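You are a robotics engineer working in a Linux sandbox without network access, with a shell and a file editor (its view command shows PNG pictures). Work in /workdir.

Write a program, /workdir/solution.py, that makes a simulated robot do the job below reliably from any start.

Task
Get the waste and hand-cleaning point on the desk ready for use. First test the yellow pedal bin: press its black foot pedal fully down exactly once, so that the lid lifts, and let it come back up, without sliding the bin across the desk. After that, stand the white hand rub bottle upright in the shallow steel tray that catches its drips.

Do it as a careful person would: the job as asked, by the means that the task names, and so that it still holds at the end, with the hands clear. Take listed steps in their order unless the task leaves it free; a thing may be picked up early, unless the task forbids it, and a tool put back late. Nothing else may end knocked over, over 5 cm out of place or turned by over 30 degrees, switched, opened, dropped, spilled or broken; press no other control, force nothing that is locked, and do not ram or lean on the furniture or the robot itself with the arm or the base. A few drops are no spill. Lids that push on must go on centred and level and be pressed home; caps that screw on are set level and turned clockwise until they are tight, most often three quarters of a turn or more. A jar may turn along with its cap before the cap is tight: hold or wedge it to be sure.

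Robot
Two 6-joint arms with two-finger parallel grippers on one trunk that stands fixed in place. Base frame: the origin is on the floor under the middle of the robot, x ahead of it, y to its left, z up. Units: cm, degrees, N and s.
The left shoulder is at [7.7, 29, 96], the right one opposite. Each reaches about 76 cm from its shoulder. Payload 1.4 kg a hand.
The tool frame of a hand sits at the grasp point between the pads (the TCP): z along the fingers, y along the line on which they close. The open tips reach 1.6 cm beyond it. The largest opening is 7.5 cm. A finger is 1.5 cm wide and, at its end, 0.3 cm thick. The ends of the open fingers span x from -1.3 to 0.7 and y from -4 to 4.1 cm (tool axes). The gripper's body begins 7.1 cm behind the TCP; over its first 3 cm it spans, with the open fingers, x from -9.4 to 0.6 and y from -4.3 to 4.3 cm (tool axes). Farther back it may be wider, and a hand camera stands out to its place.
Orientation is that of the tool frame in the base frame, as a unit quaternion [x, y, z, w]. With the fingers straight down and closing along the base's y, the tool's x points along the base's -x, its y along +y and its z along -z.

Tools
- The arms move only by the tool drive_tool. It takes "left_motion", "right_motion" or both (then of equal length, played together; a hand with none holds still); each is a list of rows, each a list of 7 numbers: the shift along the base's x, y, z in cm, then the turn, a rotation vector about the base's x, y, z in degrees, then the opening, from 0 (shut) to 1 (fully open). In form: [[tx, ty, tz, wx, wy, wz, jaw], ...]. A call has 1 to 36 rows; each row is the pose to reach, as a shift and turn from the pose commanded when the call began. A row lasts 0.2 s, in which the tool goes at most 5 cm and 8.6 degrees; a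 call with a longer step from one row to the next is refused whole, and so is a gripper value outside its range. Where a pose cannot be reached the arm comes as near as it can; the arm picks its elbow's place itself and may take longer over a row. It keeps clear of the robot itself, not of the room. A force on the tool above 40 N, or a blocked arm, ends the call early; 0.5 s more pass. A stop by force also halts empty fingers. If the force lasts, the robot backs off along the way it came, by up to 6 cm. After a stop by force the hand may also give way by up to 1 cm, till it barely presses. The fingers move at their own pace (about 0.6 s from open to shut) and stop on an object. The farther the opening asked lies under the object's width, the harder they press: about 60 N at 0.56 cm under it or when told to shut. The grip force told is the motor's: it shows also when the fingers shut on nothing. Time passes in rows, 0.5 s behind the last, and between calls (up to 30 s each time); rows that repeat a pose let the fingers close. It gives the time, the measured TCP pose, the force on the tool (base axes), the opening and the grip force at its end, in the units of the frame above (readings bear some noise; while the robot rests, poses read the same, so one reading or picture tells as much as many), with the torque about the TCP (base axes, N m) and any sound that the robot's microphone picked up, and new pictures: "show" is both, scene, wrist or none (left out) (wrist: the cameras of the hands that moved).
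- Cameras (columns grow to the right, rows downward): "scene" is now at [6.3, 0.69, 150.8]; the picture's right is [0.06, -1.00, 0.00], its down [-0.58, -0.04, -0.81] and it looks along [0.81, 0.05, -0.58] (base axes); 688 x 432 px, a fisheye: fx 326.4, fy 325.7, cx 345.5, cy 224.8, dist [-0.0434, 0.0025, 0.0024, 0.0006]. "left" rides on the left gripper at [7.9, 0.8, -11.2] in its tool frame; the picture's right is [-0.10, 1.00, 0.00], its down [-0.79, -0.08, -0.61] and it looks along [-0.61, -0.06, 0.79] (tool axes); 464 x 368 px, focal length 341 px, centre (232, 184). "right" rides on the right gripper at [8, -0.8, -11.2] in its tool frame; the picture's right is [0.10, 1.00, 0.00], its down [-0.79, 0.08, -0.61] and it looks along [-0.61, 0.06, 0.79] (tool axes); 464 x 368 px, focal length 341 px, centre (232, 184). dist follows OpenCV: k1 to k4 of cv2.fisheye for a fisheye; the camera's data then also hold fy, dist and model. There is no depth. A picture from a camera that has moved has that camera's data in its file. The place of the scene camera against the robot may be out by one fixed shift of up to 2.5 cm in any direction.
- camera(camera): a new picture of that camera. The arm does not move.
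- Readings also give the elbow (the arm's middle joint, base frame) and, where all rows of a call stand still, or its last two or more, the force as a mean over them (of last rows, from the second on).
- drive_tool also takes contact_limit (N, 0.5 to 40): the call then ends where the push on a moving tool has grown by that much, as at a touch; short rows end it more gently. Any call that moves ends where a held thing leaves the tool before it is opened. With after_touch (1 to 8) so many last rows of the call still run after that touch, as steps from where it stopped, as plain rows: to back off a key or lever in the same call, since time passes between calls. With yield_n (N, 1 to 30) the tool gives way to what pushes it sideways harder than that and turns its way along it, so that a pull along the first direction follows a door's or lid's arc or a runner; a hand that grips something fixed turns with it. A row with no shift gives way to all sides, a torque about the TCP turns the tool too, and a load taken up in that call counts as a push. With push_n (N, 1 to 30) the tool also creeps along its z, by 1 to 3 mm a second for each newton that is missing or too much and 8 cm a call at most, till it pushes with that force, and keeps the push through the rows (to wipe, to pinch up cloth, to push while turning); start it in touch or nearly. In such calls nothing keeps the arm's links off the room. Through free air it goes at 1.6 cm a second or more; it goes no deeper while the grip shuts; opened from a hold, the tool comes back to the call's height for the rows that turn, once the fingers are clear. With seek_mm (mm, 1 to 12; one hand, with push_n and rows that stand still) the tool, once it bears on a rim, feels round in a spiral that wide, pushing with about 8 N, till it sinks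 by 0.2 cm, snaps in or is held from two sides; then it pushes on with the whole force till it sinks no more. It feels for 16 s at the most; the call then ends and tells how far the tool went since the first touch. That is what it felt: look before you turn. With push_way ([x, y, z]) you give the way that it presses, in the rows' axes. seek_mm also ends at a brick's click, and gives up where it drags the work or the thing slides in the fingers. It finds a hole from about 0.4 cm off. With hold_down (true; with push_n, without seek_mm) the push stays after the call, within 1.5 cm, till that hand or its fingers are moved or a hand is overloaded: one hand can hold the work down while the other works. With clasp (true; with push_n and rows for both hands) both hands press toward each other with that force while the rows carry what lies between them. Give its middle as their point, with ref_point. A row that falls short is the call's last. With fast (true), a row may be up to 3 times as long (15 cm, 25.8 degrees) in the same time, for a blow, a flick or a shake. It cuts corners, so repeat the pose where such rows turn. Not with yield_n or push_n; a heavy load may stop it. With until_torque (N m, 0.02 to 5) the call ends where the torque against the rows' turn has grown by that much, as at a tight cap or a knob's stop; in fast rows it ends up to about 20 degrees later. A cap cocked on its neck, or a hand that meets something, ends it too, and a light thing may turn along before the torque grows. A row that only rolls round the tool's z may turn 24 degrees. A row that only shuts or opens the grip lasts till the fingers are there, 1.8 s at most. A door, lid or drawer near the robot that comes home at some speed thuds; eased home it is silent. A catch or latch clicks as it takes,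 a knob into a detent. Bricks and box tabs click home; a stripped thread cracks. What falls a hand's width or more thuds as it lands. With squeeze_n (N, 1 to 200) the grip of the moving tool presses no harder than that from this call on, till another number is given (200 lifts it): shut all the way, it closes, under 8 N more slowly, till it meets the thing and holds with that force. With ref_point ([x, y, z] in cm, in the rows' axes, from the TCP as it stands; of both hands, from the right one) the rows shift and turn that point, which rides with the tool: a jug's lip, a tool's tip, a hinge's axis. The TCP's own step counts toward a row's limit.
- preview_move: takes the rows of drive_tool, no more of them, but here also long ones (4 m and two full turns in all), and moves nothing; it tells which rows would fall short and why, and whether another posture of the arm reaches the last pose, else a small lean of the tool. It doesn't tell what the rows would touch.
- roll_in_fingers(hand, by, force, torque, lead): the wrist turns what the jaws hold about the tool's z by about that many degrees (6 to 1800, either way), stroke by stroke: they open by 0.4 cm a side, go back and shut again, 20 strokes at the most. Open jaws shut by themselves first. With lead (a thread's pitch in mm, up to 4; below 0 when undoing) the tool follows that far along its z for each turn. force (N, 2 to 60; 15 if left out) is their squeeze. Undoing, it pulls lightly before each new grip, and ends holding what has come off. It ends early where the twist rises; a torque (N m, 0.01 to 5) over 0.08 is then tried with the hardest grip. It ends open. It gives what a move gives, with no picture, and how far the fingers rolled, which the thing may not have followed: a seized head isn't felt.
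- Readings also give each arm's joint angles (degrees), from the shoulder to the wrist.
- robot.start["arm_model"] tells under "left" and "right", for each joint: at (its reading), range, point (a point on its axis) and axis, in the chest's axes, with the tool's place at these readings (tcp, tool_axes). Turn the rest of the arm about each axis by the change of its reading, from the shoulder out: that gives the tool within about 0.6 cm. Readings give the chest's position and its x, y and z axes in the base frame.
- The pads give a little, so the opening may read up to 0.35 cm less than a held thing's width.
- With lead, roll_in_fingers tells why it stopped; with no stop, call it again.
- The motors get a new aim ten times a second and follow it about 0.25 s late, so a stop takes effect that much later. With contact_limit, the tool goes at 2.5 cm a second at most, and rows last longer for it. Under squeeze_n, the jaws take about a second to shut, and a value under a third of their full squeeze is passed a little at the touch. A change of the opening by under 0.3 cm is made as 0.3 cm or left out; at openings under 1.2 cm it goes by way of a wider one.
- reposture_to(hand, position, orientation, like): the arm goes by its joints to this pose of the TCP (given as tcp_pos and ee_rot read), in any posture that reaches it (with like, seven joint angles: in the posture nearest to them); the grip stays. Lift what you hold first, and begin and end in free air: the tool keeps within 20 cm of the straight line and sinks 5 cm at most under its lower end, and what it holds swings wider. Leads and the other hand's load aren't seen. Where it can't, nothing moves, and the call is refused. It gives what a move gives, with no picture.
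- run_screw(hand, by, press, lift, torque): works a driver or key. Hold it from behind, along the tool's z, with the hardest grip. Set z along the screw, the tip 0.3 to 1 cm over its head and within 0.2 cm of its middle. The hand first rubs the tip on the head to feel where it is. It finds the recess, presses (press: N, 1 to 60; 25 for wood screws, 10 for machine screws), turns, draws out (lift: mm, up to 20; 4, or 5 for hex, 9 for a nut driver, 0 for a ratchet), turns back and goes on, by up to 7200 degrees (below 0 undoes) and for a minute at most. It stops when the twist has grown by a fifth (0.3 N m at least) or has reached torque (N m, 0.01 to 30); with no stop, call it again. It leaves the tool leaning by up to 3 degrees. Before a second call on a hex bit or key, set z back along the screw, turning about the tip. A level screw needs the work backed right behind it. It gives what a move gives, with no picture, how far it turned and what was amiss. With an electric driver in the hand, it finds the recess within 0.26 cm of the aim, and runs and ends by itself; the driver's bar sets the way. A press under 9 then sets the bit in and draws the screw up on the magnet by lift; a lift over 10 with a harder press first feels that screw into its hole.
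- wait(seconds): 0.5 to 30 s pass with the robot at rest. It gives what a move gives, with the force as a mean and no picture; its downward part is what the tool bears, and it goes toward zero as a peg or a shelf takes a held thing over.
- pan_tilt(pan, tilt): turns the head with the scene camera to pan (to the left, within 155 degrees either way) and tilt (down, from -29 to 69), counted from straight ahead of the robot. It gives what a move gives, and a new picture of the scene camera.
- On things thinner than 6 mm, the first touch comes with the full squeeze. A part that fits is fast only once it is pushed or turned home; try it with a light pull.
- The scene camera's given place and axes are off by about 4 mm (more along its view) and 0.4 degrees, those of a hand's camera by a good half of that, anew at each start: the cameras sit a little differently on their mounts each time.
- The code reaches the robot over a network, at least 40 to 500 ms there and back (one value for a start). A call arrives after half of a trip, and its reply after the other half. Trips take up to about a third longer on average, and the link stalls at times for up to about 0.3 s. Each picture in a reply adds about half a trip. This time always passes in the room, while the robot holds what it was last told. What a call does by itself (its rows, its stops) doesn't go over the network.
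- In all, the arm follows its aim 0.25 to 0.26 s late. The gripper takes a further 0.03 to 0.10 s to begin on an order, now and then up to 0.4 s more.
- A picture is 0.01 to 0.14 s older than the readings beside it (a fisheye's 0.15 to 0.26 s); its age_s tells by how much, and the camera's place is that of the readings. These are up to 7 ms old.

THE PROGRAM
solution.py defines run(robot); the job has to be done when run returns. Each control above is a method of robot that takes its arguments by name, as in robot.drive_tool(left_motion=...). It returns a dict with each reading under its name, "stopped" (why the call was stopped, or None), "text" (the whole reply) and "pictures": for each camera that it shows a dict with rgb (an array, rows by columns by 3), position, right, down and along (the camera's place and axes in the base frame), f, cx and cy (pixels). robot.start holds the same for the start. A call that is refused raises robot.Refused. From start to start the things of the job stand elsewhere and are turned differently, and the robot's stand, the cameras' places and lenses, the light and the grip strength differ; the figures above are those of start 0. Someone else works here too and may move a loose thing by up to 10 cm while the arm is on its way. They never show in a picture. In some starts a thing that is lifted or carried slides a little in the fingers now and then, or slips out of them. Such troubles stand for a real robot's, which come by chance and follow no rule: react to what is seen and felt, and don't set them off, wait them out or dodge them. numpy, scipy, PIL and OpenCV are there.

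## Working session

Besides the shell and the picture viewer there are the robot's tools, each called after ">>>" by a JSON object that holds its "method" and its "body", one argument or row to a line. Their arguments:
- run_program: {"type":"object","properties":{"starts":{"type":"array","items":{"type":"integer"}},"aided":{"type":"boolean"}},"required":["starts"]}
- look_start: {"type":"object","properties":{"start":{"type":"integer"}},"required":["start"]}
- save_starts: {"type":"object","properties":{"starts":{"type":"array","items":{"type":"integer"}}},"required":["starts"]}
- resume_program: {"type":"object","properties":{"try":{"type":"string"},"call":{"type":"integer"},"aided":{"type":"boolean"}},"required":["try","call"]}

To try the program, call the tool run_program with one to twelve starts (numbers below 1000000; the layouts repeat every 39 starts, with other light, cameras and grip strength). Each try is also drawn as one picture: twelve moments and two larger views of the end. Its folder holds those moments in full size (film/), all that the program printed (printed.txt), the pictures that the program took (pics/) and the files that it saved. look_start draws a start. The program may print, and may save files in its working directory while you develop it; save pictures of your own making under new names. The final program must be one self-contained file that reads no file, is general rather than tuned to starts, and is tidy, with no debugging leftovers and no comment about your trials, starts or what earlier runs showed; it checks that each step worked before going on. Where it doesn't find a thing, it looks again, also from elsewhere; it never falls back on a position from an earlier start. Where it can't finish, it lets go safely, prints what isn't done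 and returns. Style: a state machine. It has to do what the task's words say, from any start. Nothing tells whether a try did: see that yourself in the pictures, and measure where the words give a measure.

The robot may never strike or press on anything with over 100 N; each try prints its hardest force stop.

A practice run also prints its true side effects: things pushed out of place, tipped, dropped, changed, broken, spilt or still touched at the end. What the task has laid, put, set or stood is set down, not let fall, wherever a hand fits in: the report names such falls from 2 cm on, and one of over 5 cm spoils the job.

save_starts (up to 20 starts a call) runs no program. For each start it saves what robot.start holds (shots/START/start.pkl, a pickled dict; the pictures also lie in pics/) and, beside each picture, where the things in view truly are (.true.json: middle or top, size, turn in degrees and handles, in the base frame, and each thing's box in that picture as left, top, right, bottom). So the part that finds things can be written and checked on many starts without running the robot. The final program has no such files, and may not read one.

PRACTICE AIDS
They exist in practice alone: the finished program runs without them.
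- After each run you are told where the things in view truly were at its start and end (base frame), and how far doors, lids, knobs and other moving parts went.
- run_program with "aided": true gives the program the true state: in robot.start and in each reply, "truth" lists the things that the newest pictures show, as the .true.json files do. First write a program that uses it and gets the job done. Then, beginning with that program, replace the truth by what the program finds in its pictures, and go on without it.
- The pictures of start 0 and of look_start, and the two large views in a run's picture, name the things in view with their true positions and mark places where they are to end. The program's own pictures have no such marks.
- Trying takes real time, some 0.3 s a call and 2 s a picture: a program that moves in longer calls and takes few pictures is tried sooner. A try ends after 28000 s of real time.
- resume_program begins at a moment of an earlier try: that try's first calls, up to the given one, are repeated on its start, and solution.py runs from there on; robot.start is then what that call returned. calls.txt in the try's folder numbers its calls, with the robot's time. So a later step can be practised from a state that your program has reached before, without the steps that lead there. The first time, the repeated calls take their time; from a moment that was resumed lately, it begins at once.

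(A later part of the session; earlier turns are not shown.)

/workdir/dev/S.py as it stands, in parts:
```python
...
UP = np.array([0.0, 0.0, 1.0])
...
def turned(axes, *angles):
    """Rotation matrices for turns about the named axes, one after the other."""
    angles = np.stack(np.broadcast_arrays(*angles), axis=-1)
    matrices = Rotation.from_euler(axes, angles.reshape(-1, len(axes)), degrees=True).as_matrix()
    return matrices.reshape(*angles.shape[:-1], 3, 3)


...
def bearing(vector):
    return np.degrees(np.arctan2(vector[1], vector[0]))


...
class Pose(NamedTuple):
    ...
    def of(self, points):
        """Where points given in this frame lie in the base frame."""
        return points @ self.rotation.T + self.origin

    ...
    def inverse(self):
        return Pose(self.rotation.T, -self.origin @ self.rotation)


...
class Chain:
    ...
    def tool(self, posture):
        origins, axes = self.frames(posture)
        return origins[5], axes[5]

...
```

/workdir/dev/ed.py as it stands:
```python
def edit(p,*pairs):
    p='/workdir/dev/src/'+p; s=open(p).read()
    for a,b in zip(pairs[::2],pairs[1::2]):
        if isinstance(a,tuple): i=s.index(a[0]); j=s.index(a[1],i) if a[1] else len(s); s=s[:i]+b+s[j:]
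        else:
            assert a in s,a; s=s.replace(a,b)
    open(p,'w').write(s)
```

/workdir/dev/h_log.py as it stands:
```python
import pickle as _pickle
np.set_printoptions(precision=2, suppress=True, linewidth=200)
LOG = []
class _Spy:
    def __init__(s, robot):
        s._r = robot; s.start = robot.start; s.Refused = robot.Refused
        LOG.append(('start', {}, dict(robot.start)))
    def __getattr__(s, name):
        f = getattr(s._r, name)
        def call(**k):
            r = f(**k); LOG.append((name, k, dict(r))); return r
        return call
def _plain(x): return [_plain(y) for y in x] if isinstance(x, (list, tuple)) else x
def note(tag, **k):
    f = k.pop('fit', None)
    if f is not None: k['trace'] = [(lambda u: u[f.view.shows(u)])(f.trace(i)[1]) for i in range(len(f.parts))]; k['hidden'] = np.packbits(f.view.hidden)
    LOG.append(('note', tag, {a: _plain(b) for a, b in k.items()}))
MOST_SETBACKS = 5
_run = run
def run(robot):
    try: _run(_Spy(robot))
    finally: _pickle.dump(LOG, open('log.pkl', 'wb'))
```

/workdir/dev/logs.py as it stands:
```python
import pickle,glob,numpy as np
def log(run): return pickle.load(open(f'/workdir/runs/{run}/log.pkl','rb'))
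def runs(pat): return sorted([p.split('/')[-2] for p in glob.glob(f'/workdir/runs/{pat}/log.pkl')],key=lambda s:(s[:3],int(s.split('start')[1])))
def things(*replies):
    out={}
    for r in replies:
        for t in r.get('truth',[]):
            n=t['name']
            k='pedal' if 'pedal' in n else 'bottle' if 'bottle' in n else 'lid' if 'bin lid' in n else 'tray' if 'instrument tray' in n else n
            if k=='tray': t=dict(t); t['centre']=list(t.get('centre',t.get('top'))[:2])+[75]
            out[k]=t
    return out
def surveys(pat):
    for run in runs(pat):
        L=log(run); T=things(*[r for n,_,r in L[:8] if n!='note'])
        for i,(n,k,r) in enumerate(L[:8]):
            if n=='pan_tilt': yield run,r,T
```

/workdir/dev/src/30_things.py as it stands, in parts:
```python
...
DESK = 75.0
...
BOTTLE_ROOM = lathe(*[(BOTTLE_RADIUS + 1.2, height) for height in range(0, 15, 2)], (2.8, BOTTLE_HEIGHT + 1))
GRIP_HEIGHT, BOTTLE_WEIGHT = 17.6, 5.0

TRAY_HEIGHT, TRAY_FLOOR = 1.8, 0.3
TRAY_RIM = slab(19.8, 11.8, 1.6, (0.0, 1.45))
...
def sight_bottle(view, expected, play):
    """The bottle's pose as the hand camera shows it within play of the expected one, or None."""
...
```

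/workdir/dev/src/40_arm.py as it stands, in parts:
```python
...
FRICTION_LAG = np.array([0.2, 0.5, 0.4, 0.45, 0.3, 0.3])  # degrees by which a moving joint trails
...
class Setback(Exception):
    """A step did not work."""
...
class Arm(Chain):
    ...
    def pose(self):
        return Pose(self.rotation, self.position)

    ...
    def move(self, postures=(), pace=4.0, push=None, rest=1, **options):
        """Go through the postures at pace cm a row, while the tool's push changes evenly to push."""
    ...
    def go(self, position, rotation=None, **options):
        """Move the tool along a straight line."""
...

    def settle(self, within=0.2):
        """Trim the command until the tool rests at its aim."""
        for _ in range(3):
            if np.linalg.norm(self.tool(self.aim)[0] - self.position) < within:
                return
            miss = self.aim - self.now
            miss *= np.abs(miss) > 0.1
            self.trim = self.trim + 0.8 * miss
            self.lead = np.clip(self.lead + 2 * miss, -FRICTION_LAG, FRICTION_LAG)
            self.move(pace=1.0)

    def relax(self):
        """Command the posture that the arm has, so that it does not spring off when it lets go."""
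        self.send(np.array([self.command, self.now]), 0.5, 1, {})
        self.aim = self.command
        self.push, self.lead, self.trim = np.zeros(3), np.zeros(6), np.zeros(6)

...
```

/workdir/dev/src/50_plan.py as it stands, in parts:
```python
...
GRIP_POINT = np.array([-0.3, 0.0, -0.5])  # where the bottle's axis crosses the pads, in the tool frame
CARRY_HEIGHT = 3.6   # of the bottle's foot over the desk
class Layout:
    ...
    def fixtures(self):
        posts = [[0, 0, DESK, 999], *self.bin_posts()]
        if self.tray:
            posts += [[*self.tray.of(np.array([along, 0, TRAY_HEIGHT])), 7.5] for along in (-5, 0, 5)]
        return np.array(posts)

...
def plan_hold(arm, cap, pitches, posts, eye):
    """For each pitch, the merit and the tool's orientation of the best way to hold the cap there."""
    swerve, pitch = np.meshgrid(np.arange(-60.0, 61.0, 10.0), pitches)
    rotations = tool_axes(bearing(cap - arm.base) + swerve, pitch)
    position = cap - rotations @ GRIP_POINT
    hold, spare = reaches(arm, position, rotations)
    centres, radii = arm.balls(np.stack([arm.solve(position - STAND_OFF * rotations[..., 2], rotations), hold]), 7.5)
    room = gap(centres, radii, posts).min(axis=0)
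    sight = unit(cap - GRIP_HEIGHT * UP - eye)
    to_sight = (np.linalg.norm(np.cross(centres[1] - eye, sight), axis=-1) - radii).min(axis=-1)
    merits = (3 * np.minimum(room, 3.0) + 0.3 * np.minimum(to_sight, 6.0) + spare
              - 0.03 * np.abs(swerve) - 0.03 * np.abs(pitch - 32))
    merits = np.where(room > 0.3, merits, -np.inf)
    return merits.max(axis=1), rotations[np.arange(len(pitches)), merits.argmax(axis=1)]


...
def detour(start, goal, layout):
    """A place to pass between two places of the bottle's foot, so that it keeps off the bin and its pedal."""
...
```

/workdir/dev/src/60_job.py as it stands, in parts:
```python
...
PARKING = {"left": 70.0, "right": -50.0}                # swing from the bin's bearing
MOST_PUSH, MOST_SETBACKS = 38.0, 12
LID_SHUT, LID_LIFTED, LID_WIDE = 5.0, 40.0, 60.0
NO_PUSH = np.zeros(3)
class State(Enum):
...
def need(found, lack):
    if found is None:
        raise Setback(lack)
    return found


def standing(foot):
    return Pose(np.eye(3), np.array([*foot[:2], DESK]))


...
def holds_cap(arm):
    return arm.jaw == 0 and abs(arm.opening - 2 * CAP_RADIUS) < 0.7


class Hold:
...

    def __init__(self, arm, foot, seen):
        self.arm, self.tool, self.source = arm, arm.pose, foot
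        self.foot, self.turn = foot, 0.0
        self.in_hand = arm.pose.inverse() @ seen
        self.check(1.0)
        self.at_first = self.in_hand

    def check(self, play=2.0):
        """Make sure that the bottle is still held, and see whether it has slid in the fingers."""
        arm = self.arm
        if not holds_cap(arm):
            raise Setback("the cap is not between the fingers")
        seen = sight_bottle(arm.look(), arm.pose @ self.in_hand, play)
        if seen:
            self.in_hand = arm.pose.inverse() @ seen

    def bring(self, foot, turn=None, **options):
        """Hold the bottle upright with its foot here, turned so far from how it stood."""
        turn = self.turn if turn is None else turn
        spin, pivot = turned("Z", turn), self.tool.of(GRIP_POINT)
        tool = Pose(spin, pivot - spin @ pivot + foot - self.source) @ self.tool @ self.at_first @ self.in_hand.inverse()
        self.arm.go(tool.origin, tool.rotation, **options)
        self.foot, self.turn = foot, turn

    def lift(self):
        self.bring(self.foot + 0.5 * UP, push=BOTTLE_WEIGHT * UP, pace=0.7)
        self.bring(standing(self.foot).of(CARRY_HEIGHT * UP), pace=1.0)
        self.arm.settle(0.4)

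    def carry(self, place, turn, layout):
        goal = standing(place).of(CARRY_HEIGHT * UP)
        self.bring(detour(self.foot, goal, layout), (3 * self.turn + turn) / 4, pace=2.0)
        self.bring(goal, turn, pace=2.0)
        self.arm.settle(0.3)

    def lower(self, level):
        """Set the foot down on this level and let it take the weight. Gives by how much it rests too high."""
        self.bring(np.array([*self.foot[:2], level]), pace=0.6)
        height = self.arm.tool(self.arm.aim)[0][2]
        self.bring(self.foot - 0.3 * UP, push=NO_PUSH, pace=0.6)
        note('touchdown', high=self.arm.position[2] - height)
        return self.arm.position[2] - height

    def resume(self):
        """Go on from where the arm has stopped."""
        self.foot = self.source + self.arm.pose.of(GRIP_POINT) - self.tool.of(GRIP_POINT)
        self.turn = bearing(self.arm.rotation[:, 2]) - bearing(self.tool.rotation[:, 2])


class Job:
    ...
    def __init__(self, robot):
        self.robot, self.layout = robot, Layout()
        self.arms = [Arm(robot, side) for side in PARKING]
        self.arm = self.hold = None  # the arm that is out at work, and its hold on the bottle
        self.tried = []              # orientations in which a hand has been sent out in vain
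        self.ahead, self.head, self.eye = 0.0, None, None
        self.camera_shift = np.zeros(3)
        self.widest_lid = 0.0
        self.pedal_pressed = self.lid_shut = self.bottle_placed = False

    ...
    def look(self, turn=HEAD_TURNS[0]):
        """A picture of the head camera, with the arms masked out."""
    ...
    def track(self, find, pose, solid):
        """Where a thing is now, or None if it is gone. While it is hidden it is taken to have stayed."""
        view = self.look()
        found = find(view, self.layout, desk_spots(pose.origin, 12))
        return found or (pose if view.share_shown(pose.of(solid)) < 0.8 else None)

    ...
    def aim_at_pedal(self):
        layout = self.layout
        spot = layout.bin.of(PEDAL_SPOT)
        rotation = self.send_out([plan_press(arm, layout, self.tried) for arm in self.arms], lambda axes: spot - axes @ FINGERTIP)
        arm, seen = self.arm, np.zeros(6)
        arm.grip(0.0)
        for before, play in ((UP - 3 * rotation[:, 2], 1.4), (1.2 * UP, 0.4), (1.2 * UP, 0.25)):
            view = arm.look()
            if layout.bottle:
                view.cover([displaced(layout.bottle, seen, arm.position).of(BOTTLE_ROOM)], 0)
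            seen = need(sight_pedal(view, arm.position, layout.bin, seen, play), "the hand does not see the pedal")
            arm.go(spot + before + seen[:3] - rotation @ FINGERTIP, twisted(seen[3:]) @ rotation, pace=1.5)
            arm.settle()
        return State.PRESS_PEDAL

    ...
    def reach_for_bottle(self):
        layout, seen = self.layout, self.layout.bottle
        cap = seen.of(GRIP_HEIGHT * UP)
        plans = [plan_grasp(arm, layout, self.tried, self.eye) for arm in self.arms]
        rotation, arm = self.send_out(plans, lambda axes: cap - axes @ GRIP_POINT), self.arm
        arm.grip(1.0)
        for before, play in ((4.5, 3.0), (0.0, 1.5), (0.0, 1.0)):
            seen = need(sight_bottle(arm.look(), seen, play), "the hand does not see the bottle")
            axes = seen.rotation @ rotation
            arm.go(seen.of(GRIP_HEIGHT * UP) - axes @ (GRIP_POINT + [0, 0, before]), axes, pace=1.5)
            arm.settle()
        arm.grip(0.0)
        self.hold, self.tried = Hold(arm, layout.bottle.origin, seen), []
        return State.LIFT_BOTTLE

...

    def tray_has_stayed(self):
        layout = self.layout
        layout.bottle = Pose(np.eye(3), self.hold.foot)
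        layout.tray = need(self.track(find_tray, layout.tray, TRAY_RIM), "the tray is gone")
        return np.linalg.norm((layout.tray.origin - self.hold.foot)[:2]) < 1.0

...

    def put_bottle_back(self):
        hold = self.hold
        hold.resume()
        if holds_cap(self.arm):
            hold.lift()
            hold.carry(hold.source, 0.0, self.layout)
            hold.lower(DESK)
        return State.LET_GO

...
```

>>> {"method": "run_program", "body": {
  "starts": [92,97,98,99,100,101,102,103,104,105,106,107]
}}

```text
start 92: the program ran to its end; ended at 180 s after 101 calls; force stops 0; side effects: none; picture: runs/016_start92/film.png
truly, at the start (base frame, cm): soiled waste bin pedal middle [74.2, -13.1, 78.9], turned to -0.0 degrees (shut 0.0, open 6.0); hand rub bottle middle [64.0, 0.3, 84.5], turned 86.0 degrees; instrument tray top [72.7, 17.7, 75.3], turned 22.0 degrees
truly, at the end (base frame, cm): soiled waste bin pedal middle [74.2, -13.1, 78.9], turned to -0.0 degrees (shut 0.0, open 6.0); hand rub bottle middle [74.7, 19.4, 84.9], turned 95.0 degrees; instrument tray top [72.7, 17.7, 75.3], turned 22.0 degrees
truly, parts that move: soiled waste bin pedal turns from 0 (shut) to 6 (open) degrees: -0 at the start, -0 to 6.5 on the way, -0 at the end; soiled waste bin lid turns from 0 (shut) to 94 (open) degrees: -0 at the start, -0 to 39.3 on the way, -0 at the end
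LIFT_BOTTLE: the left arm stopped: stopped in row 5 (left hand): the held thing left the tool; the commanded pose is now the measured one

start 97: the program ran to its end; ended at 147 s after 68 calls; force stops 0; side effects: none; picture: runs/016_start97/film.png
truly, at the start (base frame, cm): soiled waste bin pedal middle [51.9, -23.3, 78.9], turned to -0.0 degrees (shut 0.0, open 6.0); hand rub bottle middle [57.0, -4.4, 84.5], turned 48.0 degrees; instrument tray top [61.1, 13.8, 75.3], turned 42.0 degrees; instrument tray middle [61.1, 13.8, 75.9], turned 42.0 degrees
truly, at the end (base frame, cm): soiled waste bin pedal middle [51.9, -23.3, 78.9], turned to -0.0 degrees (shut 0.0, open 6.0); hand rub bottle middle [60.5, 13.7, 84.9], turned 67.0 degrees
truly, parts that move: soiled waste bin pedal turns from 0 (shut) to 6 (open) degrees: -0 at the start, -0 to 6.5 on the way, -0 at the end; soiled waste bin lid turns from 0 (shut) to 94 (open) degrees: -0 at the start, -0 to 19.2 on the way, -0 at the end; desk phone nine key slides from 0 (shut) to 2 (open) mm: -0 at the start, -0 to -0 on the way, -0 at the end

start 98: the program ran to its end; ended at 129 s after 70 calls; force stops 0; side effects: none; picture: runs/016_start98/film.png
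truly, at the start (base frame, cm): soiled waste bin pedal middle [66.0, -18.4, 78.9], turned to -0.0 degrees (shut 0.0, open 6.0); hand rub bottle middle [59.3, -2.7, 84.5], turned 137.0 degrees; instrument tray middle [68.0, 24.9, 75.9], turned 24.0 degrees
truly, at the end (base frame, cm): soiled waste bin pedal middle [66.0, -18.4, 78.9], turned to -0.0 degrees (shut 0.0, open 6.0); hand rub bottle middle [67.8, 25.0, 84.9], turned 166.0 degrees
truly, parts that move: soiled waste bin pedal turns from 0 (shut) to 6 (open) degrees: -0 at the start, -0 to 6.5 on the way, -0 at the end; soiled waste bin lid turns from 0 (shut) to 94 (open) degrees: -0 at the start, -0 to 34.5 on the way, -0 at the end; desk phone nine key slides from 0 (shut) to 2 (open) mm: -0 at the start, -0 to -0 on the way, -0 at the end; wall spot switch turns from -9 (shut) to 9 (open) degrees: 9 at the start, 9 to 9 on the way, 9 at the end

start 99: the program ran to its end; ended at 244 s after 130 calls; force stops 0; side effects: none; picture: runs/016_start99/film.png
truly, at the start (base frame, cm): soiled waste bin pedal middle [62.4, -7.7, 78.9], turned to -0.0 degrees (shut 0.0, open 6.0); hand rub bottle middle [57.7, 10.1, 84.5], turned -75.0 degrees; instrument tray top [55.1, 24.3, 75.3], turned 180.0 degrees; instrument tray middle [55.1, 24.3, 75.9], turned 180.0 degrees
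truly, at the end (base frame, cm): soiled waste bin pedal middle [62.4, -7.7, 78.9], turned to -0.0 degrees (shut 0.0, open 6.0); hand rub bottle middle [55.2, 24.1, 84.9], turned -66.0 degrees
truly, parts that move: soiled waste bin pedal turns from 0 (shut) to 6 (open) degrees: -0 at the start, -0 to 6.5 on the way, -0 at the end; soiled waste bin lid turns from 0 (shut) to 94 (open) degrees: -0 at the start, -0 to 16.4 on the way, -0 at the end; desk phone nine key slides from 0 (shut) to 2 (open) mm: -0 at the start, -0 to -0 on the way, -0 at the end
LIFT_BOTTLE: the left arm stopped: stopped in row 5 (left hand): the held thing left the tool; the commanded pose is now the measured one
LIFT_BOTTLE: the left arm stopped: stopped in row 5 (left hand): the held thing left the tool; the commanded pose is now the measured one
LIFT_BOTTLE: the left arm stopped: stopped in row 5 (left hand): the held thing left the tool; the commanded pose is now the measured one

start 100: the program ran to its end; ended at 126 s after 67 calls; force stops 0; side effects: none; picture: runs/016_start100/film.png
truly, at the start (base frame, cm): soiled waste bin pedal middle [65.4, -16.0, 78.9], turned to -0.0 degrees (shut 0.0, open 6.0); hand rub bottle middle [57.5, 3.5, 84.5], turned 44.0 degrees; instrument tray middle [65.0, 29.0, 75.9], turned -11.0 degrees
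truly, at the end (base frame, cm): soiled waste bin pedal middle [65.4, -16.0, 78.9], turned to -0.0 degrees (shut 0.0, open 6.0); hand rub bottle middle [65.5, 28.3, 84.9], turned 72.0 degrees; instrument tray top [65.0, 29.0, 75.3], turned -11.0 degrees
truly, parts that move: soiled waste bin pedal turns from 0 (shut) to 6 (open) degrees: -0 at the start, -0 to 6.5 on the way, -0 at the end; soiled waste bin lid turns from 0 (shut) to 94 (open) degrees: -0 at the start, -0 to 28.2 on the way, -0 at the end; wall spot switch turns from -9 (shut) to 9 (open) degrees: 9 at the start, 9 to 9 on the way, 9 at the end

start 101: the program ran to its end; ended at 125 s after 71 calls; force stops 0; side effects: none; picture: runs/016_start101/film.png
truly, at the start (base frame, cm): soiled waste bin pedal middle [63.0, -17.9, 78.9], turned to -0.0 degrees (shut 0.0, open 6.0); hand rub bottle middle [52.2, -0.2, 84.5], turned -153.0 degrees; instrument tray top [50.8, 19.1, 75.3], turned -95.0 degrees; instrument tray middle [50.8, 19.1, 75.9], turned -95.0 degrees
truly, at the end (base frame, cm): soiled waste bin pedal middle [63.0, -17.9, 78.9], turned to -0.0 degrees (shut 0.0, open 6.0); hand rub bottle middle [49.4, 18.8, 84.9], turned -130.0 degrees
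truly, parts that move: soiled waste bin pedal turns from 0 (shut) to 6 (open) degrees: -0 at the start, -0 to 6.5 on the way, -0 at the end; soiled waste bin lid turns from 0 (shut) to 94 (open) degrees: -0 at the start, -0 to 22.9 on the way, -0 at the end; desk phone zero key slides from 0 (shut) to 2 (open) mm: -0 at the start, -0 to -0 on the way, -0 at the end; desk phone nine key slides from 0 (shut) to 2 (open) mm: -0 at the start, -0 to -0 on the way, -0 at the end

start 102: the program ran to its end; ended at 167 s after 94 calls; force stops 0; side effects: none; picture: runs/016_start102/film.png
truly, at the start (base frame, cm): soiled waste bin pedal middle [64.4, -26.4, 78.9], turned to -0.0 degrees (shut 0.0, open 6.0); hand rub bottle middle [61.5, -12.8, 84.5], turned 35.0 degrees; instrument tray top [67.5, 11.2, 75.3], turned 177.0 degrees; instrument tray middle [67.5, 11.2, 75.9], turned 177.0 degrees
truly, at the end (base frame, cm): soiled waste bin pedal middle [64.4, -26.4, 78.9], turned to -0.0 degrees (shut 0.0, open 6.0); hand rub bottle middle [67.3, 12.0, 84.9], turned 55.0 degrees; instrument tray top [67.5, 11.2, 75.3], turned 177.0 degrees
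truly, parts that move: soiled waste bin pedal turns from 0 (shut) to 6 (open) degrees: -0 at the start, -0 to 6.5 on the way, -0 at the end; soiled waste bin lid turns from 0 (shut) to 94 (open) degrees: -0 at the start, -0 to 18.5 on the way, -0 at the end
LIFT_BOTTLE: the left arm stopped: stopped in row 5 (left hand): the held thing left the tool; the commanded pose is now the measured one

start 103: the program ran to its end; ended at 124 s after 67 calls; force stops 0; side effects: none; picture: runs/016_start103/film.png
truly, at the start (base frame, cm): soiled waste bin pedal middle [63.5, 40.0, 78.9], turned to -0.0 degrees (shut 0.0, open 6.0); hand rub bottle middle [48.9, 42.3, 84.5], turned 0.0 degrees; instrument tray middle [32.3, 56.9, 75.9], turned 127.0 degrees
truly, at the end (base frame, cm): soiled waste bin pedal middle [63.5, 40.0, 78.9], turned to -0.0 degrees (shut 0.0, open 6.0); hand rub bottle middle [32.9, 57.5, 84.9], turned 32.0 degrees; instrument tray top [32.3, 56.9, 75.3], turned 127.0 degrees; instrument tray middle [32.3, 56.9, 75.9], turned 127.0 degrees
truly, parts that move: soiled waste bin pedal turns from 0 (shut) to 6 (open) degrees: -0 at the start, -0 to 6.5 on the way, -0 at the end; soiled waste bin lid turns from 0 (shut) to 94 (open) degrees: -0 at the start, -0 to 24.8 on the way, -0 at the end; desk phone zero key slides from 0 (shut) to 2 (open) mm: -0 at the start, -0 to -0 on the way, -0 at the end; desk phone nine key slides from 0 (shut) to 2 (open) mm: -0 at the start, -0 to -0 on the way, -0 at the end

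start 104: the program ran to its end; ended at 127 s after 72 calls; force stops 0; side effects: none; picture: runs/016_start104/film.png
truly, at the start (base frame, cm): soiled waste bin pedal middle [60.3, -9.2, 78.9], turned to -0.0 degrees (shut 0.0, open 6.0); hand rub bottle middle [50.5, 15.8, 84.5], turned -7.0 degrees; instrument tray top [71.4, 17.3, 75.3], turned 147.0 degrees; instrument tray middle [71.4, 17.3, 75.9], turned 147.0 degrees
truly, at the end (base frame, cm): soiled waste bin pedal middle [60.3, -9.2, 78.9], turned to -0.0 degrees (shut 0.0, open 6.0); hand rub bottle middle [71.8, 17.2, 84.9], turned -10.0 degrees; instrument tray top [71.4, 17.3, 75.3], turned 147.0 degrees
truly, parts that move: soiled waste bin pedal turns from 0 (shut) to 6 (open) degrees: -0 at the start, -0 to 6.5 on the way, -0 at the end; soiled waste bin lid turns from 0 (shut) to 94 (open) degrees: -0 at the start, -0 to 23.9 on the way, -0 at the end

start 105: the program ran to its end; ended at 131 s after 74 calls; force stops 0; side effects: none; picture: runs/016_start105/film.png
truly, at the start (base frame, cm): soiled waste bin pedal middle [62.2, -13.4, 78.9], turned to -0.0 degrees (shut 0.0, open 6.0); hand rub bottle middle [67.2, 7.0, 84.5], turned 162.0 degrees; instrument tray top [57.5, 24.2, 75.3], turned 142.0 degrees; instrument tray middle [57.5, 24.2, 75.9], turned 142.0 degrees
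truly, at the end (base frame, cm): soiled waste bin pedal middle [62.2, -13.4, 78.9], turned to -0.0 degrees (shut 0.0, open 6.0); hand rub bottle middle [56.7, 24.0, 84.9], turned 178.0 degrees
truly, parts that move: soiled waste bin pedal turns from 0 (shut) to 6 (open) degrees: -0 at the start, -0 to 6.5 on the way, -0 at the end; soiled waste bin lid turns from 0 (shut) to 94 (open) degrees: -0 at the start, -0 to 31.3 on the way, -0 at the end; desk phone zero key slides from 0 (shut) to 2 (open) mm: -0 at the start, -0 to -0 on the way, -0 at the end; desk phone nine key slides from 0 (shut) to 2 (open) mm: -0 at the start, -0 to -0 on the way, -0 at the end

start 106: the program ran to its end; ended at 136 s after 70 calls; force stops 0; side effects: none; picture: runs/016_start106/film.png
truly, at the start (base frame, cm): soiled waste bin pedal middle [59.6, -18.8, 78.9], turned to -0.0 degrees (shut 0.0, open 6.0); hand rub bottle middle [56.0, -11.0, 84.5], turned 150.0 degrees; instrument tray top [69.6, 21.0, 75.3], turned -94.0 degrees; instrument tray middle [69.6, 21.0, 75.9], turned -94.0 degrees
truly, at the end (base frame, cm): soiled waste bin pedal middle [59.6, -18.8, 78.9], turned to -0.0 degrees (shut 0.0, open 6.0); hand rub bottle middle [69.7, 19.8, 84.9], turned -178.0 degrees
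truly, parts that move: soiled waste bin pedal turns from 0 (shut) to 6 (open) degrees: -0 at the start, -0 to 6.5 on the way, -0 at the end; soiled waste bin lid turns from 0 (shut) to 94 (open) degrees: -0 at the start, -0 to 34 on the way, -0 at the end; desk phone nine key slides from 0 (shut) to 2 (open) mm: -0 at the start, -0 to -0 on the way, -0 at the end

start 107: the program ran to its end; ended at 122 s after 66 calls; force stops 0; side effects: none; picture: runs/016_start107/film.png
truly, at the start (base frame, cm): soiled waste bin pedal middle [50.5, -19.2, 78.9], turned to -0.0 degrees (shut 0.0, open 6.0); hand rub bottle middle [50.2, 0.3, 84.5], turned 137.0 degrees; instrument tray top [58.3, 17.4, 75.3], turned -117.0 degrees; instrument tray middle [58.3, 17.4, 75.9], turned -117.0 degrees
truly, at the end (base frame, cm): soiled waste bin pedal middle [50.5, -19.2, 78.9], turned to -0.0 degrees (shut 0.0, open 6.0); hand rub bottle middle [57.8, 16.5, 84.9], turned 159.0 degrees
truly, parts that move: soiled waste bin pedal turns from 0 (shut) to 6 (open) degrees: -0 at the start, -0 to 6.5 on the way, -0 at the end; soiled waste bin lid turns from 0 (shut) to 94 (open) degrees: -0 at the start, -0 to 19.7 on the way, -0 at the end; desk phone nine key slides from 0 (shut) to 2 (open) mm: -0 at the start, -0 to -0 on the way, -0 at the end; desk phone zero key slides from 0 (shut) to 2 (open) mm: -0 at the start, -0 to -0 on the way, -0 at the end
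```

```bash
cd /workdir/dev; cat > sl.py <<'E'
from logs import *; import sys
np.set_printoptions(precision=1,suppress=True,linewidth=200)
for run in runs(sys.argv[1]):
    st=None; seq=[]; 
    for n,k,r in log(run):
        if n=='note' and k=='state':
            st=r['state']
            if st=='LIFT_BOTTLE': seq=[]; t0,p0=last['t'],np.array(last[side+'_tcp_pos']); f0=last[side+'_finger_force']; w0=last[side+'_gripper_width']
            if st=='LET_GO' and seq: print(run[9:],'F',f0,'w',w0,*seq[:7]); seq=[]
        if n=='drive_tool':
            side=[x for x in k if 'motion' in x][0][:-7]; last=r
            if st in('LIFT_BOTTLE','CARRY_BOTTLE','SET_BOTTLE_DOWN'):
                seq.append('%s%d@%.1f'%(st[0],len(k[side+'_motion']),r['t']-t0)+(' SLIP '+r['stopped'][11:17]+str(np.array(r[side+'_tcp_pos'])-p0)+' w%.1f %s'%(r[side+'_gripper_width'],r.get('heard','')) if r['stopped'] else ''))
E
python3 sl.py '01[456]*' | awk '{ if ($0 ~ /SLIP/) print; else print $1,$2,$3,$4,$5}' | paste -sd'|' | sed 's/|\([0-9]* F [0-9.]* w [0-9.]* L\)/\n\1/g'
```

```text
67 F 57.3 w 3.22|72 F 60.0 w 3.24|72 F 59.9 w 3.25|78 F 59.8 w 3.25
80 F 59.1 w 3.25 L10@2.8 L6@3.8 SLIP row 1 [ 1.4 -0.8  3.2] w0.0 |80 F 59.1 w 3.25|81 F 53.3 w 3.28|82 F 55.2 w 3.26|83 F 54.6 w 3.29
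84 F 59.8 w 3.36 L11@3.8 L5@5.7 SLIP row 4 [ 1.6 -0.9  7.4] w0.0 |84 F 59.6 w 3.36|85 F 57.9 w 3.28
86 F 50.3 w 3.28 L8@2.5 L5@4.2 C5@6.6 SLIP row 5 [3.6 6.1 7. ] w0.0 |86 F 49.6 w 3.28|70 F 58.9 w 3.3|72 F 59.7 w 3.28|87 F 60.0 w 3.31|88 F 52.4 w 3.25|89 F 56.9 w 3.24|90 F 54.6 w 3.23|91 F 51.3 w 3.27|93 F 54.6 w 3.33
94 F 60.0 w 3.24 L11@3.1 L5@5.3 SLIP row 5 [ 1.5 -0.6  8.4] w0.0 
94 F 60.3 w 3.24 L11@3.1 L5@4.7 C4@6.5 C10@8.3 SLIP row 4 [5.1 9.7 6.2] w0.0 |94 F 60.0 w 3.27
95 F 53.0 w 3.26 L10@2.9 L5@4.6 SLIP row 4 [ 1.7 -0.8  7.5] w0.0 |95 F 53.0 w 3.26|96 F 54.1 w 3.25
92 F 54.0 w 3.26 L12@3.4 L5@5.7 SLIP row 5 [ 1.2 -0.6  7.9] w0.0 |92 F 53.8 w 3.25|97 F 55.1 w 3.28|98 F 57.2 w 3.23
99 F 56.1 w 3.31 L10@3.0 L5@5.2 SLIP row 5 [ 1.5 -0.7  8.4] w0.0 
99 F 55.6 w 3.3 L11@3.3 L5@5.1 SLIP row 5 [ 1.8 -0.7  7.7] w0.0 
99 F 55.6 w 3.31 L10@3.1 L5@5.2 SLIP row 5 [ 1.6 -0.9  8.4] w0.0 |99 F 55.5 w 3.34|100 F 58.9 w 3.34|101 F 45.0 w 3.95
102 F 57.2 w 3.35 L14@3.7 L5@5.3 SLIP row 5 [ 0.9 -0.7  9.5] w0.0 |102 F 56.9 w 3.31|103 F 52.9 w 3.28|104 F 59.4 w 3.27|105 F 55.7 w 3.27|106 F 57.1 w 3.26|107 F 58.2 w 3.28
```

```bash
cd /workdir/dev && python3 - <<'E'
from logs import *
np.set_printoptions(precision=1,suppress=True,linewidth=200)
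for run in runs('01[3456]*'):
    st=None
    for n,k,r in log(run):
        if n=='note' and k=='state': st=r['state']
        if n=='note' and k=='cap' and st!='REACH_FOR_BOTTLE' and (np.abs(r['values'][:3]).max()>.3 or np.abs(r['values'][3:]).max()>2.5 or r['score']<.4): print(run,st,round(r['score'],2),r['shares'],r['values'])
E
python3 tl.py 016_start101 REACH LET_GO | cut -c1-100; python3 show.py 016_start101 cap 3 .8 0 6 >/dev/null
```

```text
013_start47 LIFT_BOTTLE 0.62 [1.] [-0.3  0.1 -0.3  0.8 -0.4]
013_start47 SET_BOTTLE_DOWN 0.54 [0.9] [ 0.   0.  -0.3 -1.1  2.3]
014_start83 CARRY_BOTTLE 0.39 [0.9] [-0.  -0.1  0.   1.3 -0.4]
014_start85 CARRY_BOTTLE 0.56 [1.] [-0.5 -0.1 -0.2 -1.3 -1.6]
014_start86 LIFT_BOTTLE 0.72 [0.8] [-0.2 -0.1 -0.5  0.1 -0.3]
015_start87 CARRY_BOTTLE 0.39 [0.9] [ 0.  -0.  -0.   0.5  0.6]
015_start88 CARRY_BOTTLE 0.47 [0.8] [ 0.4 -0.1 -0.   0.7  0.8]
015_start90 CARRY_BOTTLE 0.48 [0.8] [ 0.3 -0.3  0.1  2.3  0.9]
015_start94 CARRY_BOTTLE 0.54 [0.9] [ 0.   0.  -0.6  0.3  0.6]
016_start92 CARRY_BOTTLE 0.56 [1.] [-0.2  0.2 -0.7 -0.6  1.2]
016_start98 LIFT_BOTTLE 0.59 [1.] [-0.3  0.1  0.1 -2.1 -2.9]
016_start98 CARRY_BOTTLE 0.55 [0.9] [ 0.7 -0.1 -0.5 -0.1 -1.9]
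016_start101 LIFT_BOTTLE 0.64 [1.] [-0.3  0.3 -0.4 -0.9 -0.9]
016_start101 CARRY_BOTTLE 0.51 [0.9] [-0.3 -0.1 -0.3 -1.3 -3.5]
== 016_start101
REACH_FOR_BOTTLE
      grasp plan left 48.59 48.0 -34.21
      grasp plan right 48.17 32.0 32.58
  77.7 [47.   1.9 98.1] p48.0 [-5  3 -2] 7.5 
    scene
      scan 0.33
    left
      cap 0.71 [0.9] [ 0.6 -0.2  1.6 -4.2 -1.6]
  80.0 [49.5  0.8 96.7] p44.4 [-6  2 -2] 7.5 
  81.1 [49.8  0.5 97. ] p43.9 [-4  2  0] 7.5 
  82.2 [49.7  0.6 96.5] p44.3 [ 2 -1  2] 7.5 
  83.2 [49.5  0.8 96.4] p44.9 [ 0 -1 -1] 7.5 
    left
      cap 0.7 [1.] [ 0.1  0.4 -0.   0.  -0.1]
  85.2 [52.2 -0.8 93.7] p44.3 [-5  2 -1] 7.5 
    left
      cap 0.68 [0.9] [ 0.1  0.1 -0.2  0.6  0.6]
  86.6 [52.3 -0.7 93.5] p45.2 [-5  2  0] 7.5 
  87.8 [52.5 -0.9 93.5] p44.9 [ 1 -1  1] 7.5 
  88.8 [52.4 -0.7 92.8] p45.4 [-2  0  0] 7.5 
  90.1 [52.3 -0.6 92.9] p45.8 [-1 -1 -2] 7.5 
  92.6 [52.3 -0.7 93.3] p45.3 [ 1 -1 -1] 3.95 
    left
      cap 0.67 [1.] [-0.1  0.2  0.1 -0.9 -1. ]
LIFT_BOTTLE
  95.2 [52.4 -0.8 94.1] p45.0 [ 0 -1 -6] 3.28 
  96.9 [52.5 -0.8 96.7] p45.3 [ 1  0 -8] 3.28 
    left
      cap 0.64 [1.] [-0.3  0.2 -0.4 -0.9 -0.9]
CARRY_BOTTLE
  98.8 [52.5  4.  97.1] p46.6 [ 6 -4 -4] 3.29 
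  101.3 [51.7 18.8 97.3] p46.2 [ 5 -2 -3] 3.29 
  102.3 [51.2 18.6 97.3] p46.7 [ 6 -1 -4] 3.29 
    left
      cap 0.51 [0.9] [-0.3 -0.1 -0.3 -1.3 -3.5]
    scene
      scan 0.70
SET_BOTTLE_DOWN
  105.6 [51.5 18.5 94.9] p49.3 [-3  0 -4] 3.29 
  108.0 [51.3 18.6 94. ] p50.5 [0 0 2] 3.29 
      touchdown -0.29
    scene
      scan 0.69
```

View /workdir/view/z.png

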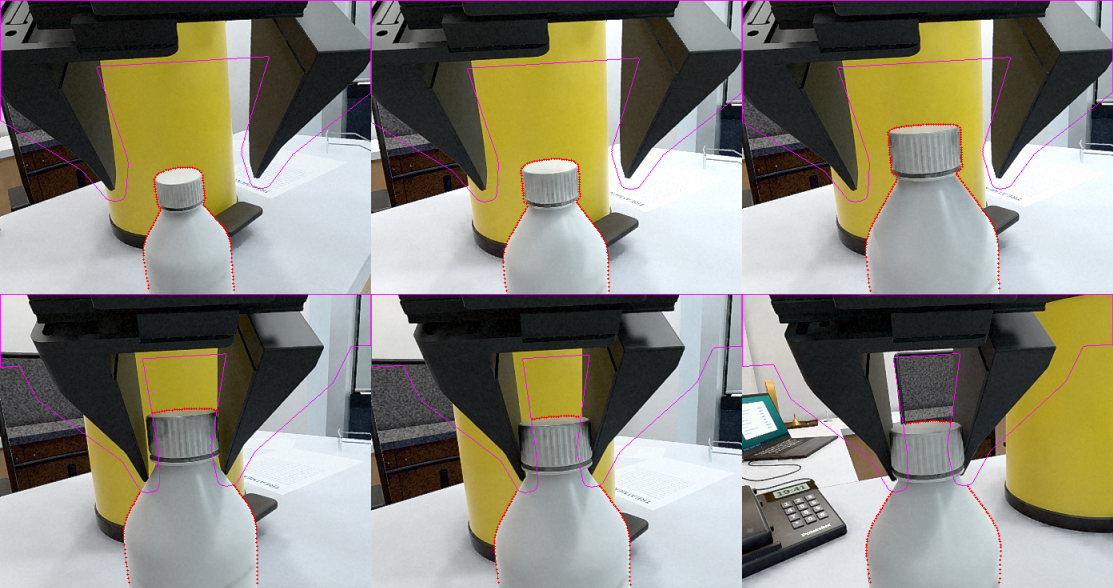

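```bash
cd /workdir/dev && python3 tl.py 016_start92 REACH WITHDRAW | cut -c1-100 | tail -42; python3 - <<'E'
from logs import *
np.set_printoptions(precision=1,suppress=True,linewidth=200)
for n,k,r in log('016_start92'):
    if n=='note' and k=='survey': print([v[1] for v in r.values()])
E
```

```text
    left
      cap 0.64 [1.] [ 0.6  2.  -2.7  0.9  2. ]
  131.0 [61.1  3.1 91.7] p30.6 [-6  2  0] 7.48 
  132.0 [61.2  2.7 92.2] p29.3 [-3  2  0] 7.48 
  133.1 [61.1  2.8 91.1] p31.0 [-6  3  0] 7.48 
  134.4 [61.4  2.8 91.4] p30.1 [ 2  0 -2] 7.48 
    left
      cap 0.75 [0.9] [ 0.4 -0.4  0.4  1.1  2.2]
  136.6 [65.2  0.4 89.9] p31.9 [-8  4  0] 7.48 
  137.7 [65.1  0.5 89.8] p32.7 [-6  2  0] 7.48 
    left
      cap 0.57 [0.8] [-0.3 -0.5  0.8  1.6  1.4]
  139.1 [64.9  0.4 90.5] p34.6 [-7  4 -1] 7.48 
  140.2 [64.6  0.1 90.3] p35.1 [-3  2  0] 7.48 
  141.3 [64.6 -0.1 90.5] p35.0 [-5  3 -2] 7.48 
  142.4 [64.9  0.2 90.5] p34.3 [ 4 -2  0] 7.48 
  144.9 [64.9  0.1 90.5] p34.2 [ 1 -2 -1] 3.25 
    left
      cap 0.59 [0.9] [-0.1  0.2  0.1  0.2  0.5]
LIFT_BOTTLE
  148.1 [64.8  0.1 90.8] p34.5 [-1  0 -6] 3.25 
  149.8 [64.9  0.2 93.4] p34.6 [ 3 -2 -7] 3.25 
  150.8 [64.9 -0.  93.9] p34.3 [-1  1 -8] 3.25 
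    left
      cap 0.51 [0.9] [ 0.1 -0.1  0.   0.8 -0.8]
CARRY_BOTTLE
  152.8 [67.1  5.  94.6] p34.3 [ 2  0 -4] 3.25 
  155.3 [73.2 18.6 94.6] p33.8 [-7  0 -5] 3.26 
  156.5 [73.1 18.5 94.1] p34.6 [-10   1  -5] 3.26 
    left
      cap 0.56 [1.] [-0.2  0.2 -0.7 -0.6  1.2]
    scene
      scan 0.59
SET_BOTTLE_DOWN
  159.6 [74.5 17.9 92.6] p32.3 [ 9 -1 -2] 3.26 
  162.3 [74.3 17.9 92.4] p32.5 [-2  0  1] 3.26 
      touchdown 0.87
    scene
      scan 0.65
LET_GO
  164.4 [74.4 18.1 92.5] p32.7 [ 3 -1  0] 3.26 
  166.9 [74.3 18.  91.5] p33.4 [ 4 -1  0] 7.49 
[array([ 89.3, -13. ,  75. ]), array([63.9, -0.5, 75. ]), array([72.7, 17.3, 75. ])]
[array([ 89.3, -13.1,  75. ]), array([63.9, -0.5, 75. ]), array([72.7, 17.3, 75. ])]
[array([ 89.3, -13.1,  75. ]), array([63.8, -0.8, 75. ]), array([72.7, 17.3, 75. ])]
[array([ 89.3, -13.1,  75. ]), array([75.3, 19. , 75. ]), array([72.8, 17.3, 75. ])]
```

```bash
cd /workdir/dev && python3 - <<'E'
from logs import *
np.set_printoptions(precision=1,suppress=True,linewidth=200)
o=[]
for run in runs('01[456]*'):
    st=None; V=[]
    for n,k,r in log(run):
        if n=='note' and k=='state': st=r['state']
        if n=='note' and k=='cap' and st=='REACH_FOR_BOTTLE' and len(V)<3: V.append(np.r_[r['values'],r['score']*10])
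    if len(V)==3: o.append('%s %s %.1f %.1f s%.1f'%(run[9:],V[0][:5],np.linalg.norm(V[1][:3]),np.linalg.norm(V[2][:3]),np.min(V,0)[5]))
for i in range(0,len(o),2): print(*o[i:i+2],sep='   |  ')
E
```

```text
67 [-0.4 -1.7  2.4  0.9  1.6] 0.5 0.1 s6.5   |  70 [-1.   0.4  1.7 -1.7  2. ] 0.3 2.1 s6.5
72 [-0.6 -0.4  1.1 -4.8 -0.9] 0.2 0.2 s6.1   |  78 [-0.1 -0.6 -0.2  0.7 -1.2] 0.4 0.5 s6.6
80 [ 0.1  1.4  0.6 -1.  -1. ] 0.2 0.3 s6.2   |  81 [ 0.   1.6 -0.9 -1.6 -0.3] 0.7 0.2 s5.9
82 [-1.3 -1.   0.9 -2.1 -2.6] 0.1 0.3 s6.2   |  83 [-0.1  0.4  0.4 -3.  -1.2] 0.3 0.2 s5.1
84 [-1.2  1.3  1.7  0.7  1.5] 0.2 0.4 s6.3   |  85 [-1.   0.4 -0.1 -2.8  1.4] 0.3 0.2 s7.1
86 [ 0.5  0.   1.2 -0.7 -3.3] 0.2 0.4 s6.8   |  70 [-1.7  0.8  1.7 -4.8 -3. ] 0.3 0.3 s6.4
72 [-0.7 -0.4  1.1 -4.9 -1.1] 0.2 0.2 s5.9   |  87 [ 1.  -0.4 -0.7  4.2 -1.7] 0.4 0.3 s6.0
88 [ 0.1 -0.3  0.8 -0.7 -0.7] 0.2 0.4 s6.9   |  89 [-0.1  1.4  0.8 -0.4  0.3] 0.1 0.4 s6.4
90 [-1.1 -1.4  2.1 -1.6 -2.6] 0.2 0.5 s6.2   |  91 [ 0.7 -1.  -0.1 -1.2  2.8] 0.2 0.4 s6.5
93 [-1.2 -0.8  2.6 -3.3  1.3] 0.5 0.3 s7.1   |  94 [-0.6  0.7  0.8 -1.  -2.5] 0.1 0.3 s6.6
95 [-0.5  1.4 -1.3  1.4  0.8] 1.9 0.5 s6.7   |  96 [-0.8  1.  -0.5 -1.9  0.4] 0.2 0.3 s6.5
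92 [ 0.6  2.  -2.7  1.4  2.7] 0.7 1.2 s5.2   |  97 [ 0.4  1.4 -0.6 -2.7  2.4] 0.3 0.2 s6.4
98 [ 0.8  0.8 -0.5 -1.6  1.8] 0.4 0.5 s6.6   |  99 [-0.3  0.6 -0.4 -0.6 -1.5] 0.2 0.4 s5.9
100 [ 0.6  0.   0.9 -0.6 -1.7] 0.3 0.4 s6.8   |  101 [ 0.6 -0.2  1.6 -4.2 -1.6] 0.4 0.3 s6.8
102 [-0.   0.4 -0.2 -2.3  3.3] 0.2 0.3 s7.0   |  103 [-1.2  1.6  1.  -2.1 -3.9] 0.6 0.4 s6.3
104 [ 0.4  1.3 -1.6  3.2  1.9] 0.2 0.5 s5.2   |  105 [ 0.9 -0.4 -0.3 -2.8  0.9] 0.4 0.1 s6.5
106 [-0.2 -0.8  2.2 -3.5 -2.6] 0.3 0.1 s6.6   |  107 [-0.8  0.5  1.2 -5.7 -0.7] 0.2 0.3 s6.7
```

```bash
cd /workdir/dev && python3 - <<'E'
from ed import edit
edit('40_arm.py',('    def settle(self','    def relax'),'''    def correct(self):
        """Trim the next commands by what the arm is off its aim."""
        miss = self.aim - self.now
        miss *= np.abs(miss) > 0.1
        self.trim = self.trim + 0.8 * miss
        self.lead = np.clip(self.lead + 2 * miss, -FRICTION_LAG, FRICTION_LAG)

    def settle(self, within=0.2):
        for _ in range(3):
            if np.linalg.norm(self.tool(self.aim)[0] - self.position) > within:
                self.correct()
                self.move(pace=1.0)

''')
edit('30_things.py','GRIP_HEIGHT, BOTTLE_WEIGHT = 17.6, 5.0','GRIP_HEIGHT, BOTTLE_WEIGHT = 17.7, 5.0')
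edit('50_plan.py','- 0.03 * np.abs(swerve) - 0.03 * np.abs(pitch - 32))','- 0.03 * np.abs(swerve) - 0.03 * np.abs(pitch - 32) - 0.1 * np.maximum(pitch - 36, 0))')
edit('60_job.py',('    def __init__(self, arm, foot, seen):','    def lift(self)'),'''    def __init__(self, arm, foot, seen):
        self.arm, self.tool, self.source = arm, arm.pose, foot
        self.foot, self.turn, self.slide, self.trips = foot, 0.0, 0.0, 0
        self.in_hand = arm.pose.inverse() @ self.sight(seen, 1.0)

    def sight(self, expected, play):
        if not holds_cap(self.arm):
            raise Setback("the cap is not between the fingers")
        return sight_bottle(self.arm.look(), expected, play) or expected

    def check(self):
        """Make sure that the bottle is still held, and see how far it has slid down in the fingers."""
        gripped = self.arm.pose @ self.in_hand
        seen = self.sight(gripped @ Pose(np.eye(3), -self.slide * UP), 2.0)
        self.slide = GRIP_HEIGHT - (gripped.inverse() @ seen).of(GRIP_HEIGHT * UP)[2]
        note('slide', slide=self.slide)

    def bring(self, foot, turn=None, **options):
        """Hold the bottle upright with its foot here, turned so far from how it stood."""
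        turn = self.turn if turn is None else turn
        rotation = turned("Z", turn) @ self.tool.rotation
        grip = self.tool.of(GRIP_POINT) + foot - self.source + self.slide * UP
        self.arm.go(grip - rotation @ GRIP_POINT, rotation, **options)
        self.foot, self.turn = foot, turn

''',
('    def carry(self, place','    def resume'),'''    def carry(self, place, turn, layout):
        goal = standing(place).of(CARRY_HEIGHT * UP)
        self.bring(detour(self.foot, goal, layout), (3 * self.turn + turn) / 4, pace=2.0)
        self.bring(goal, turn, pace=2.0)
        self.arm.settle(0.3)
        self.trips += 1

    def lower(self, level):
        """Set the foot down on this level and let it take the weight. Gives by how much it rests too high."""
        arm = self.arm
        for above in (2.0, 1.0):
            self.bring(np.array([*self.foot[:2], level + above]), pace=0.6)
            arm.correct()
        self.bring(self.foot - UP, pace=0.6)
        height = arm.tool(arm.aim)[0][2]
        self.bring(self.foot - 0.3 * UP, push=NO_PUSH, pace=0.6)
        note('touchdown', high=arm.position[2] - height, off=arm.position - arm.tool(arm.aim)[0])
        return arm.position[2] - height

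''',
'self.foot = self.source + self.arm.pose.of(GRIP_POINT) - self.tool.of(GRIP_POINT)','self.foot = self.source + self.arm.pose.of(GRIP_POINT) - self.tool.of(GRIP_POINT) - self.slide * UP',
('        for before, play in ((4.5, 3.0)','        arm.grip(0.0)\n        self.hold'),'''        for before, play in ((4.5, 4.0), (0.0, 2.0), *[(0.0, 1.0)] * 3):
            seen = need(sight_bottle(arm.look(), seen, play), "the hand does not see the bottle")
            last, cap, axes = cap, seen.of(GRIP_HEIGHT * UP), seen.rotation @ rotation
            arm.go(cap - axes @ (GRIP_POINT + [0, 0, before]), axes, pace=1.5)
            arm.settle()
            if play == 1.0 and np.linalg.norm(cap - last) < 0.6:
                break
''',
('    def tray_has_stayed','    def put_bottle_back'),'''    def spot_in_tray(self):
        return self.layout.tray.of(np.array([0.0, SIDESTEPS[self.rim_touches % len(SIDESTEPS)], 0.0]))

    def tray_has_stayed(self):
        layout = self.layout
        layout.bottle = Pose(np.eye(3), self.hold.foot)
        layout.tray = need(self.track(find_tray, layout.tray, TRAY_RIM), "the tray is gone")
        return np.linalg.norm((self.spot_in_tray() - self.hold.foot)[:2]) < 1.0

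    def carry_bottle(self):
        spot, fingers = self.spot_in_tray(), self.hold.tool.rotation[:, 2]
        (merit,), (axes,) = plan_hold(self.arm, spot + GRIP_HEIGHT * UP, [-np.degrees(np.arcsin(fingers[2]))],
                                      self.layout.fixtures(), self.eye)
        if merit == -np.inf or self.hold.trips >= MOST_TRIPS:
            raise Setback("the bottle does not get into the tray with this grasp")
        self.hold.carry(spot, bearing(axes[:, 2]) - bearing(fingers), self.layout)
        self.hold.check()
        return State.SET_BOTTLE_DOWN if self.tray_has_stayed() else State.CARRY_BOTTLE

    def set_bottle_down(self):
        too_high = self.hold.lower(DESK + TRAY_FLOOR)
        if not self.tray_has_stayed():
            return State.LIFT_BOTTLE
        # The more often the foot seems to rest on the rim, the likelier it is that the height is read wrong.
        if too_high > 1.0 + 0.15 * self.rim_touches:
            self.rim_touches += 1
            return State.LIFT_BOTTLE
        return State.LET_GO

''',
'MOST_PUSH, MOST_SETBACKS = 38.0, 12','SIDESTEPS = (0.0, 1.5, -1.5)                            # places across the tray, tried in turn\nMOST_PUSH, MOST_SETBACKS, MOST_TRIPS = 38.0, 12, 6',
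'        self.widest_lid = 0.0\n','        self.widest_lid, self.rim_touches = 0.0, 0\n')
E
python3 build.py h_log.py; python3 -c "import S"
```

```text
(no output)
```

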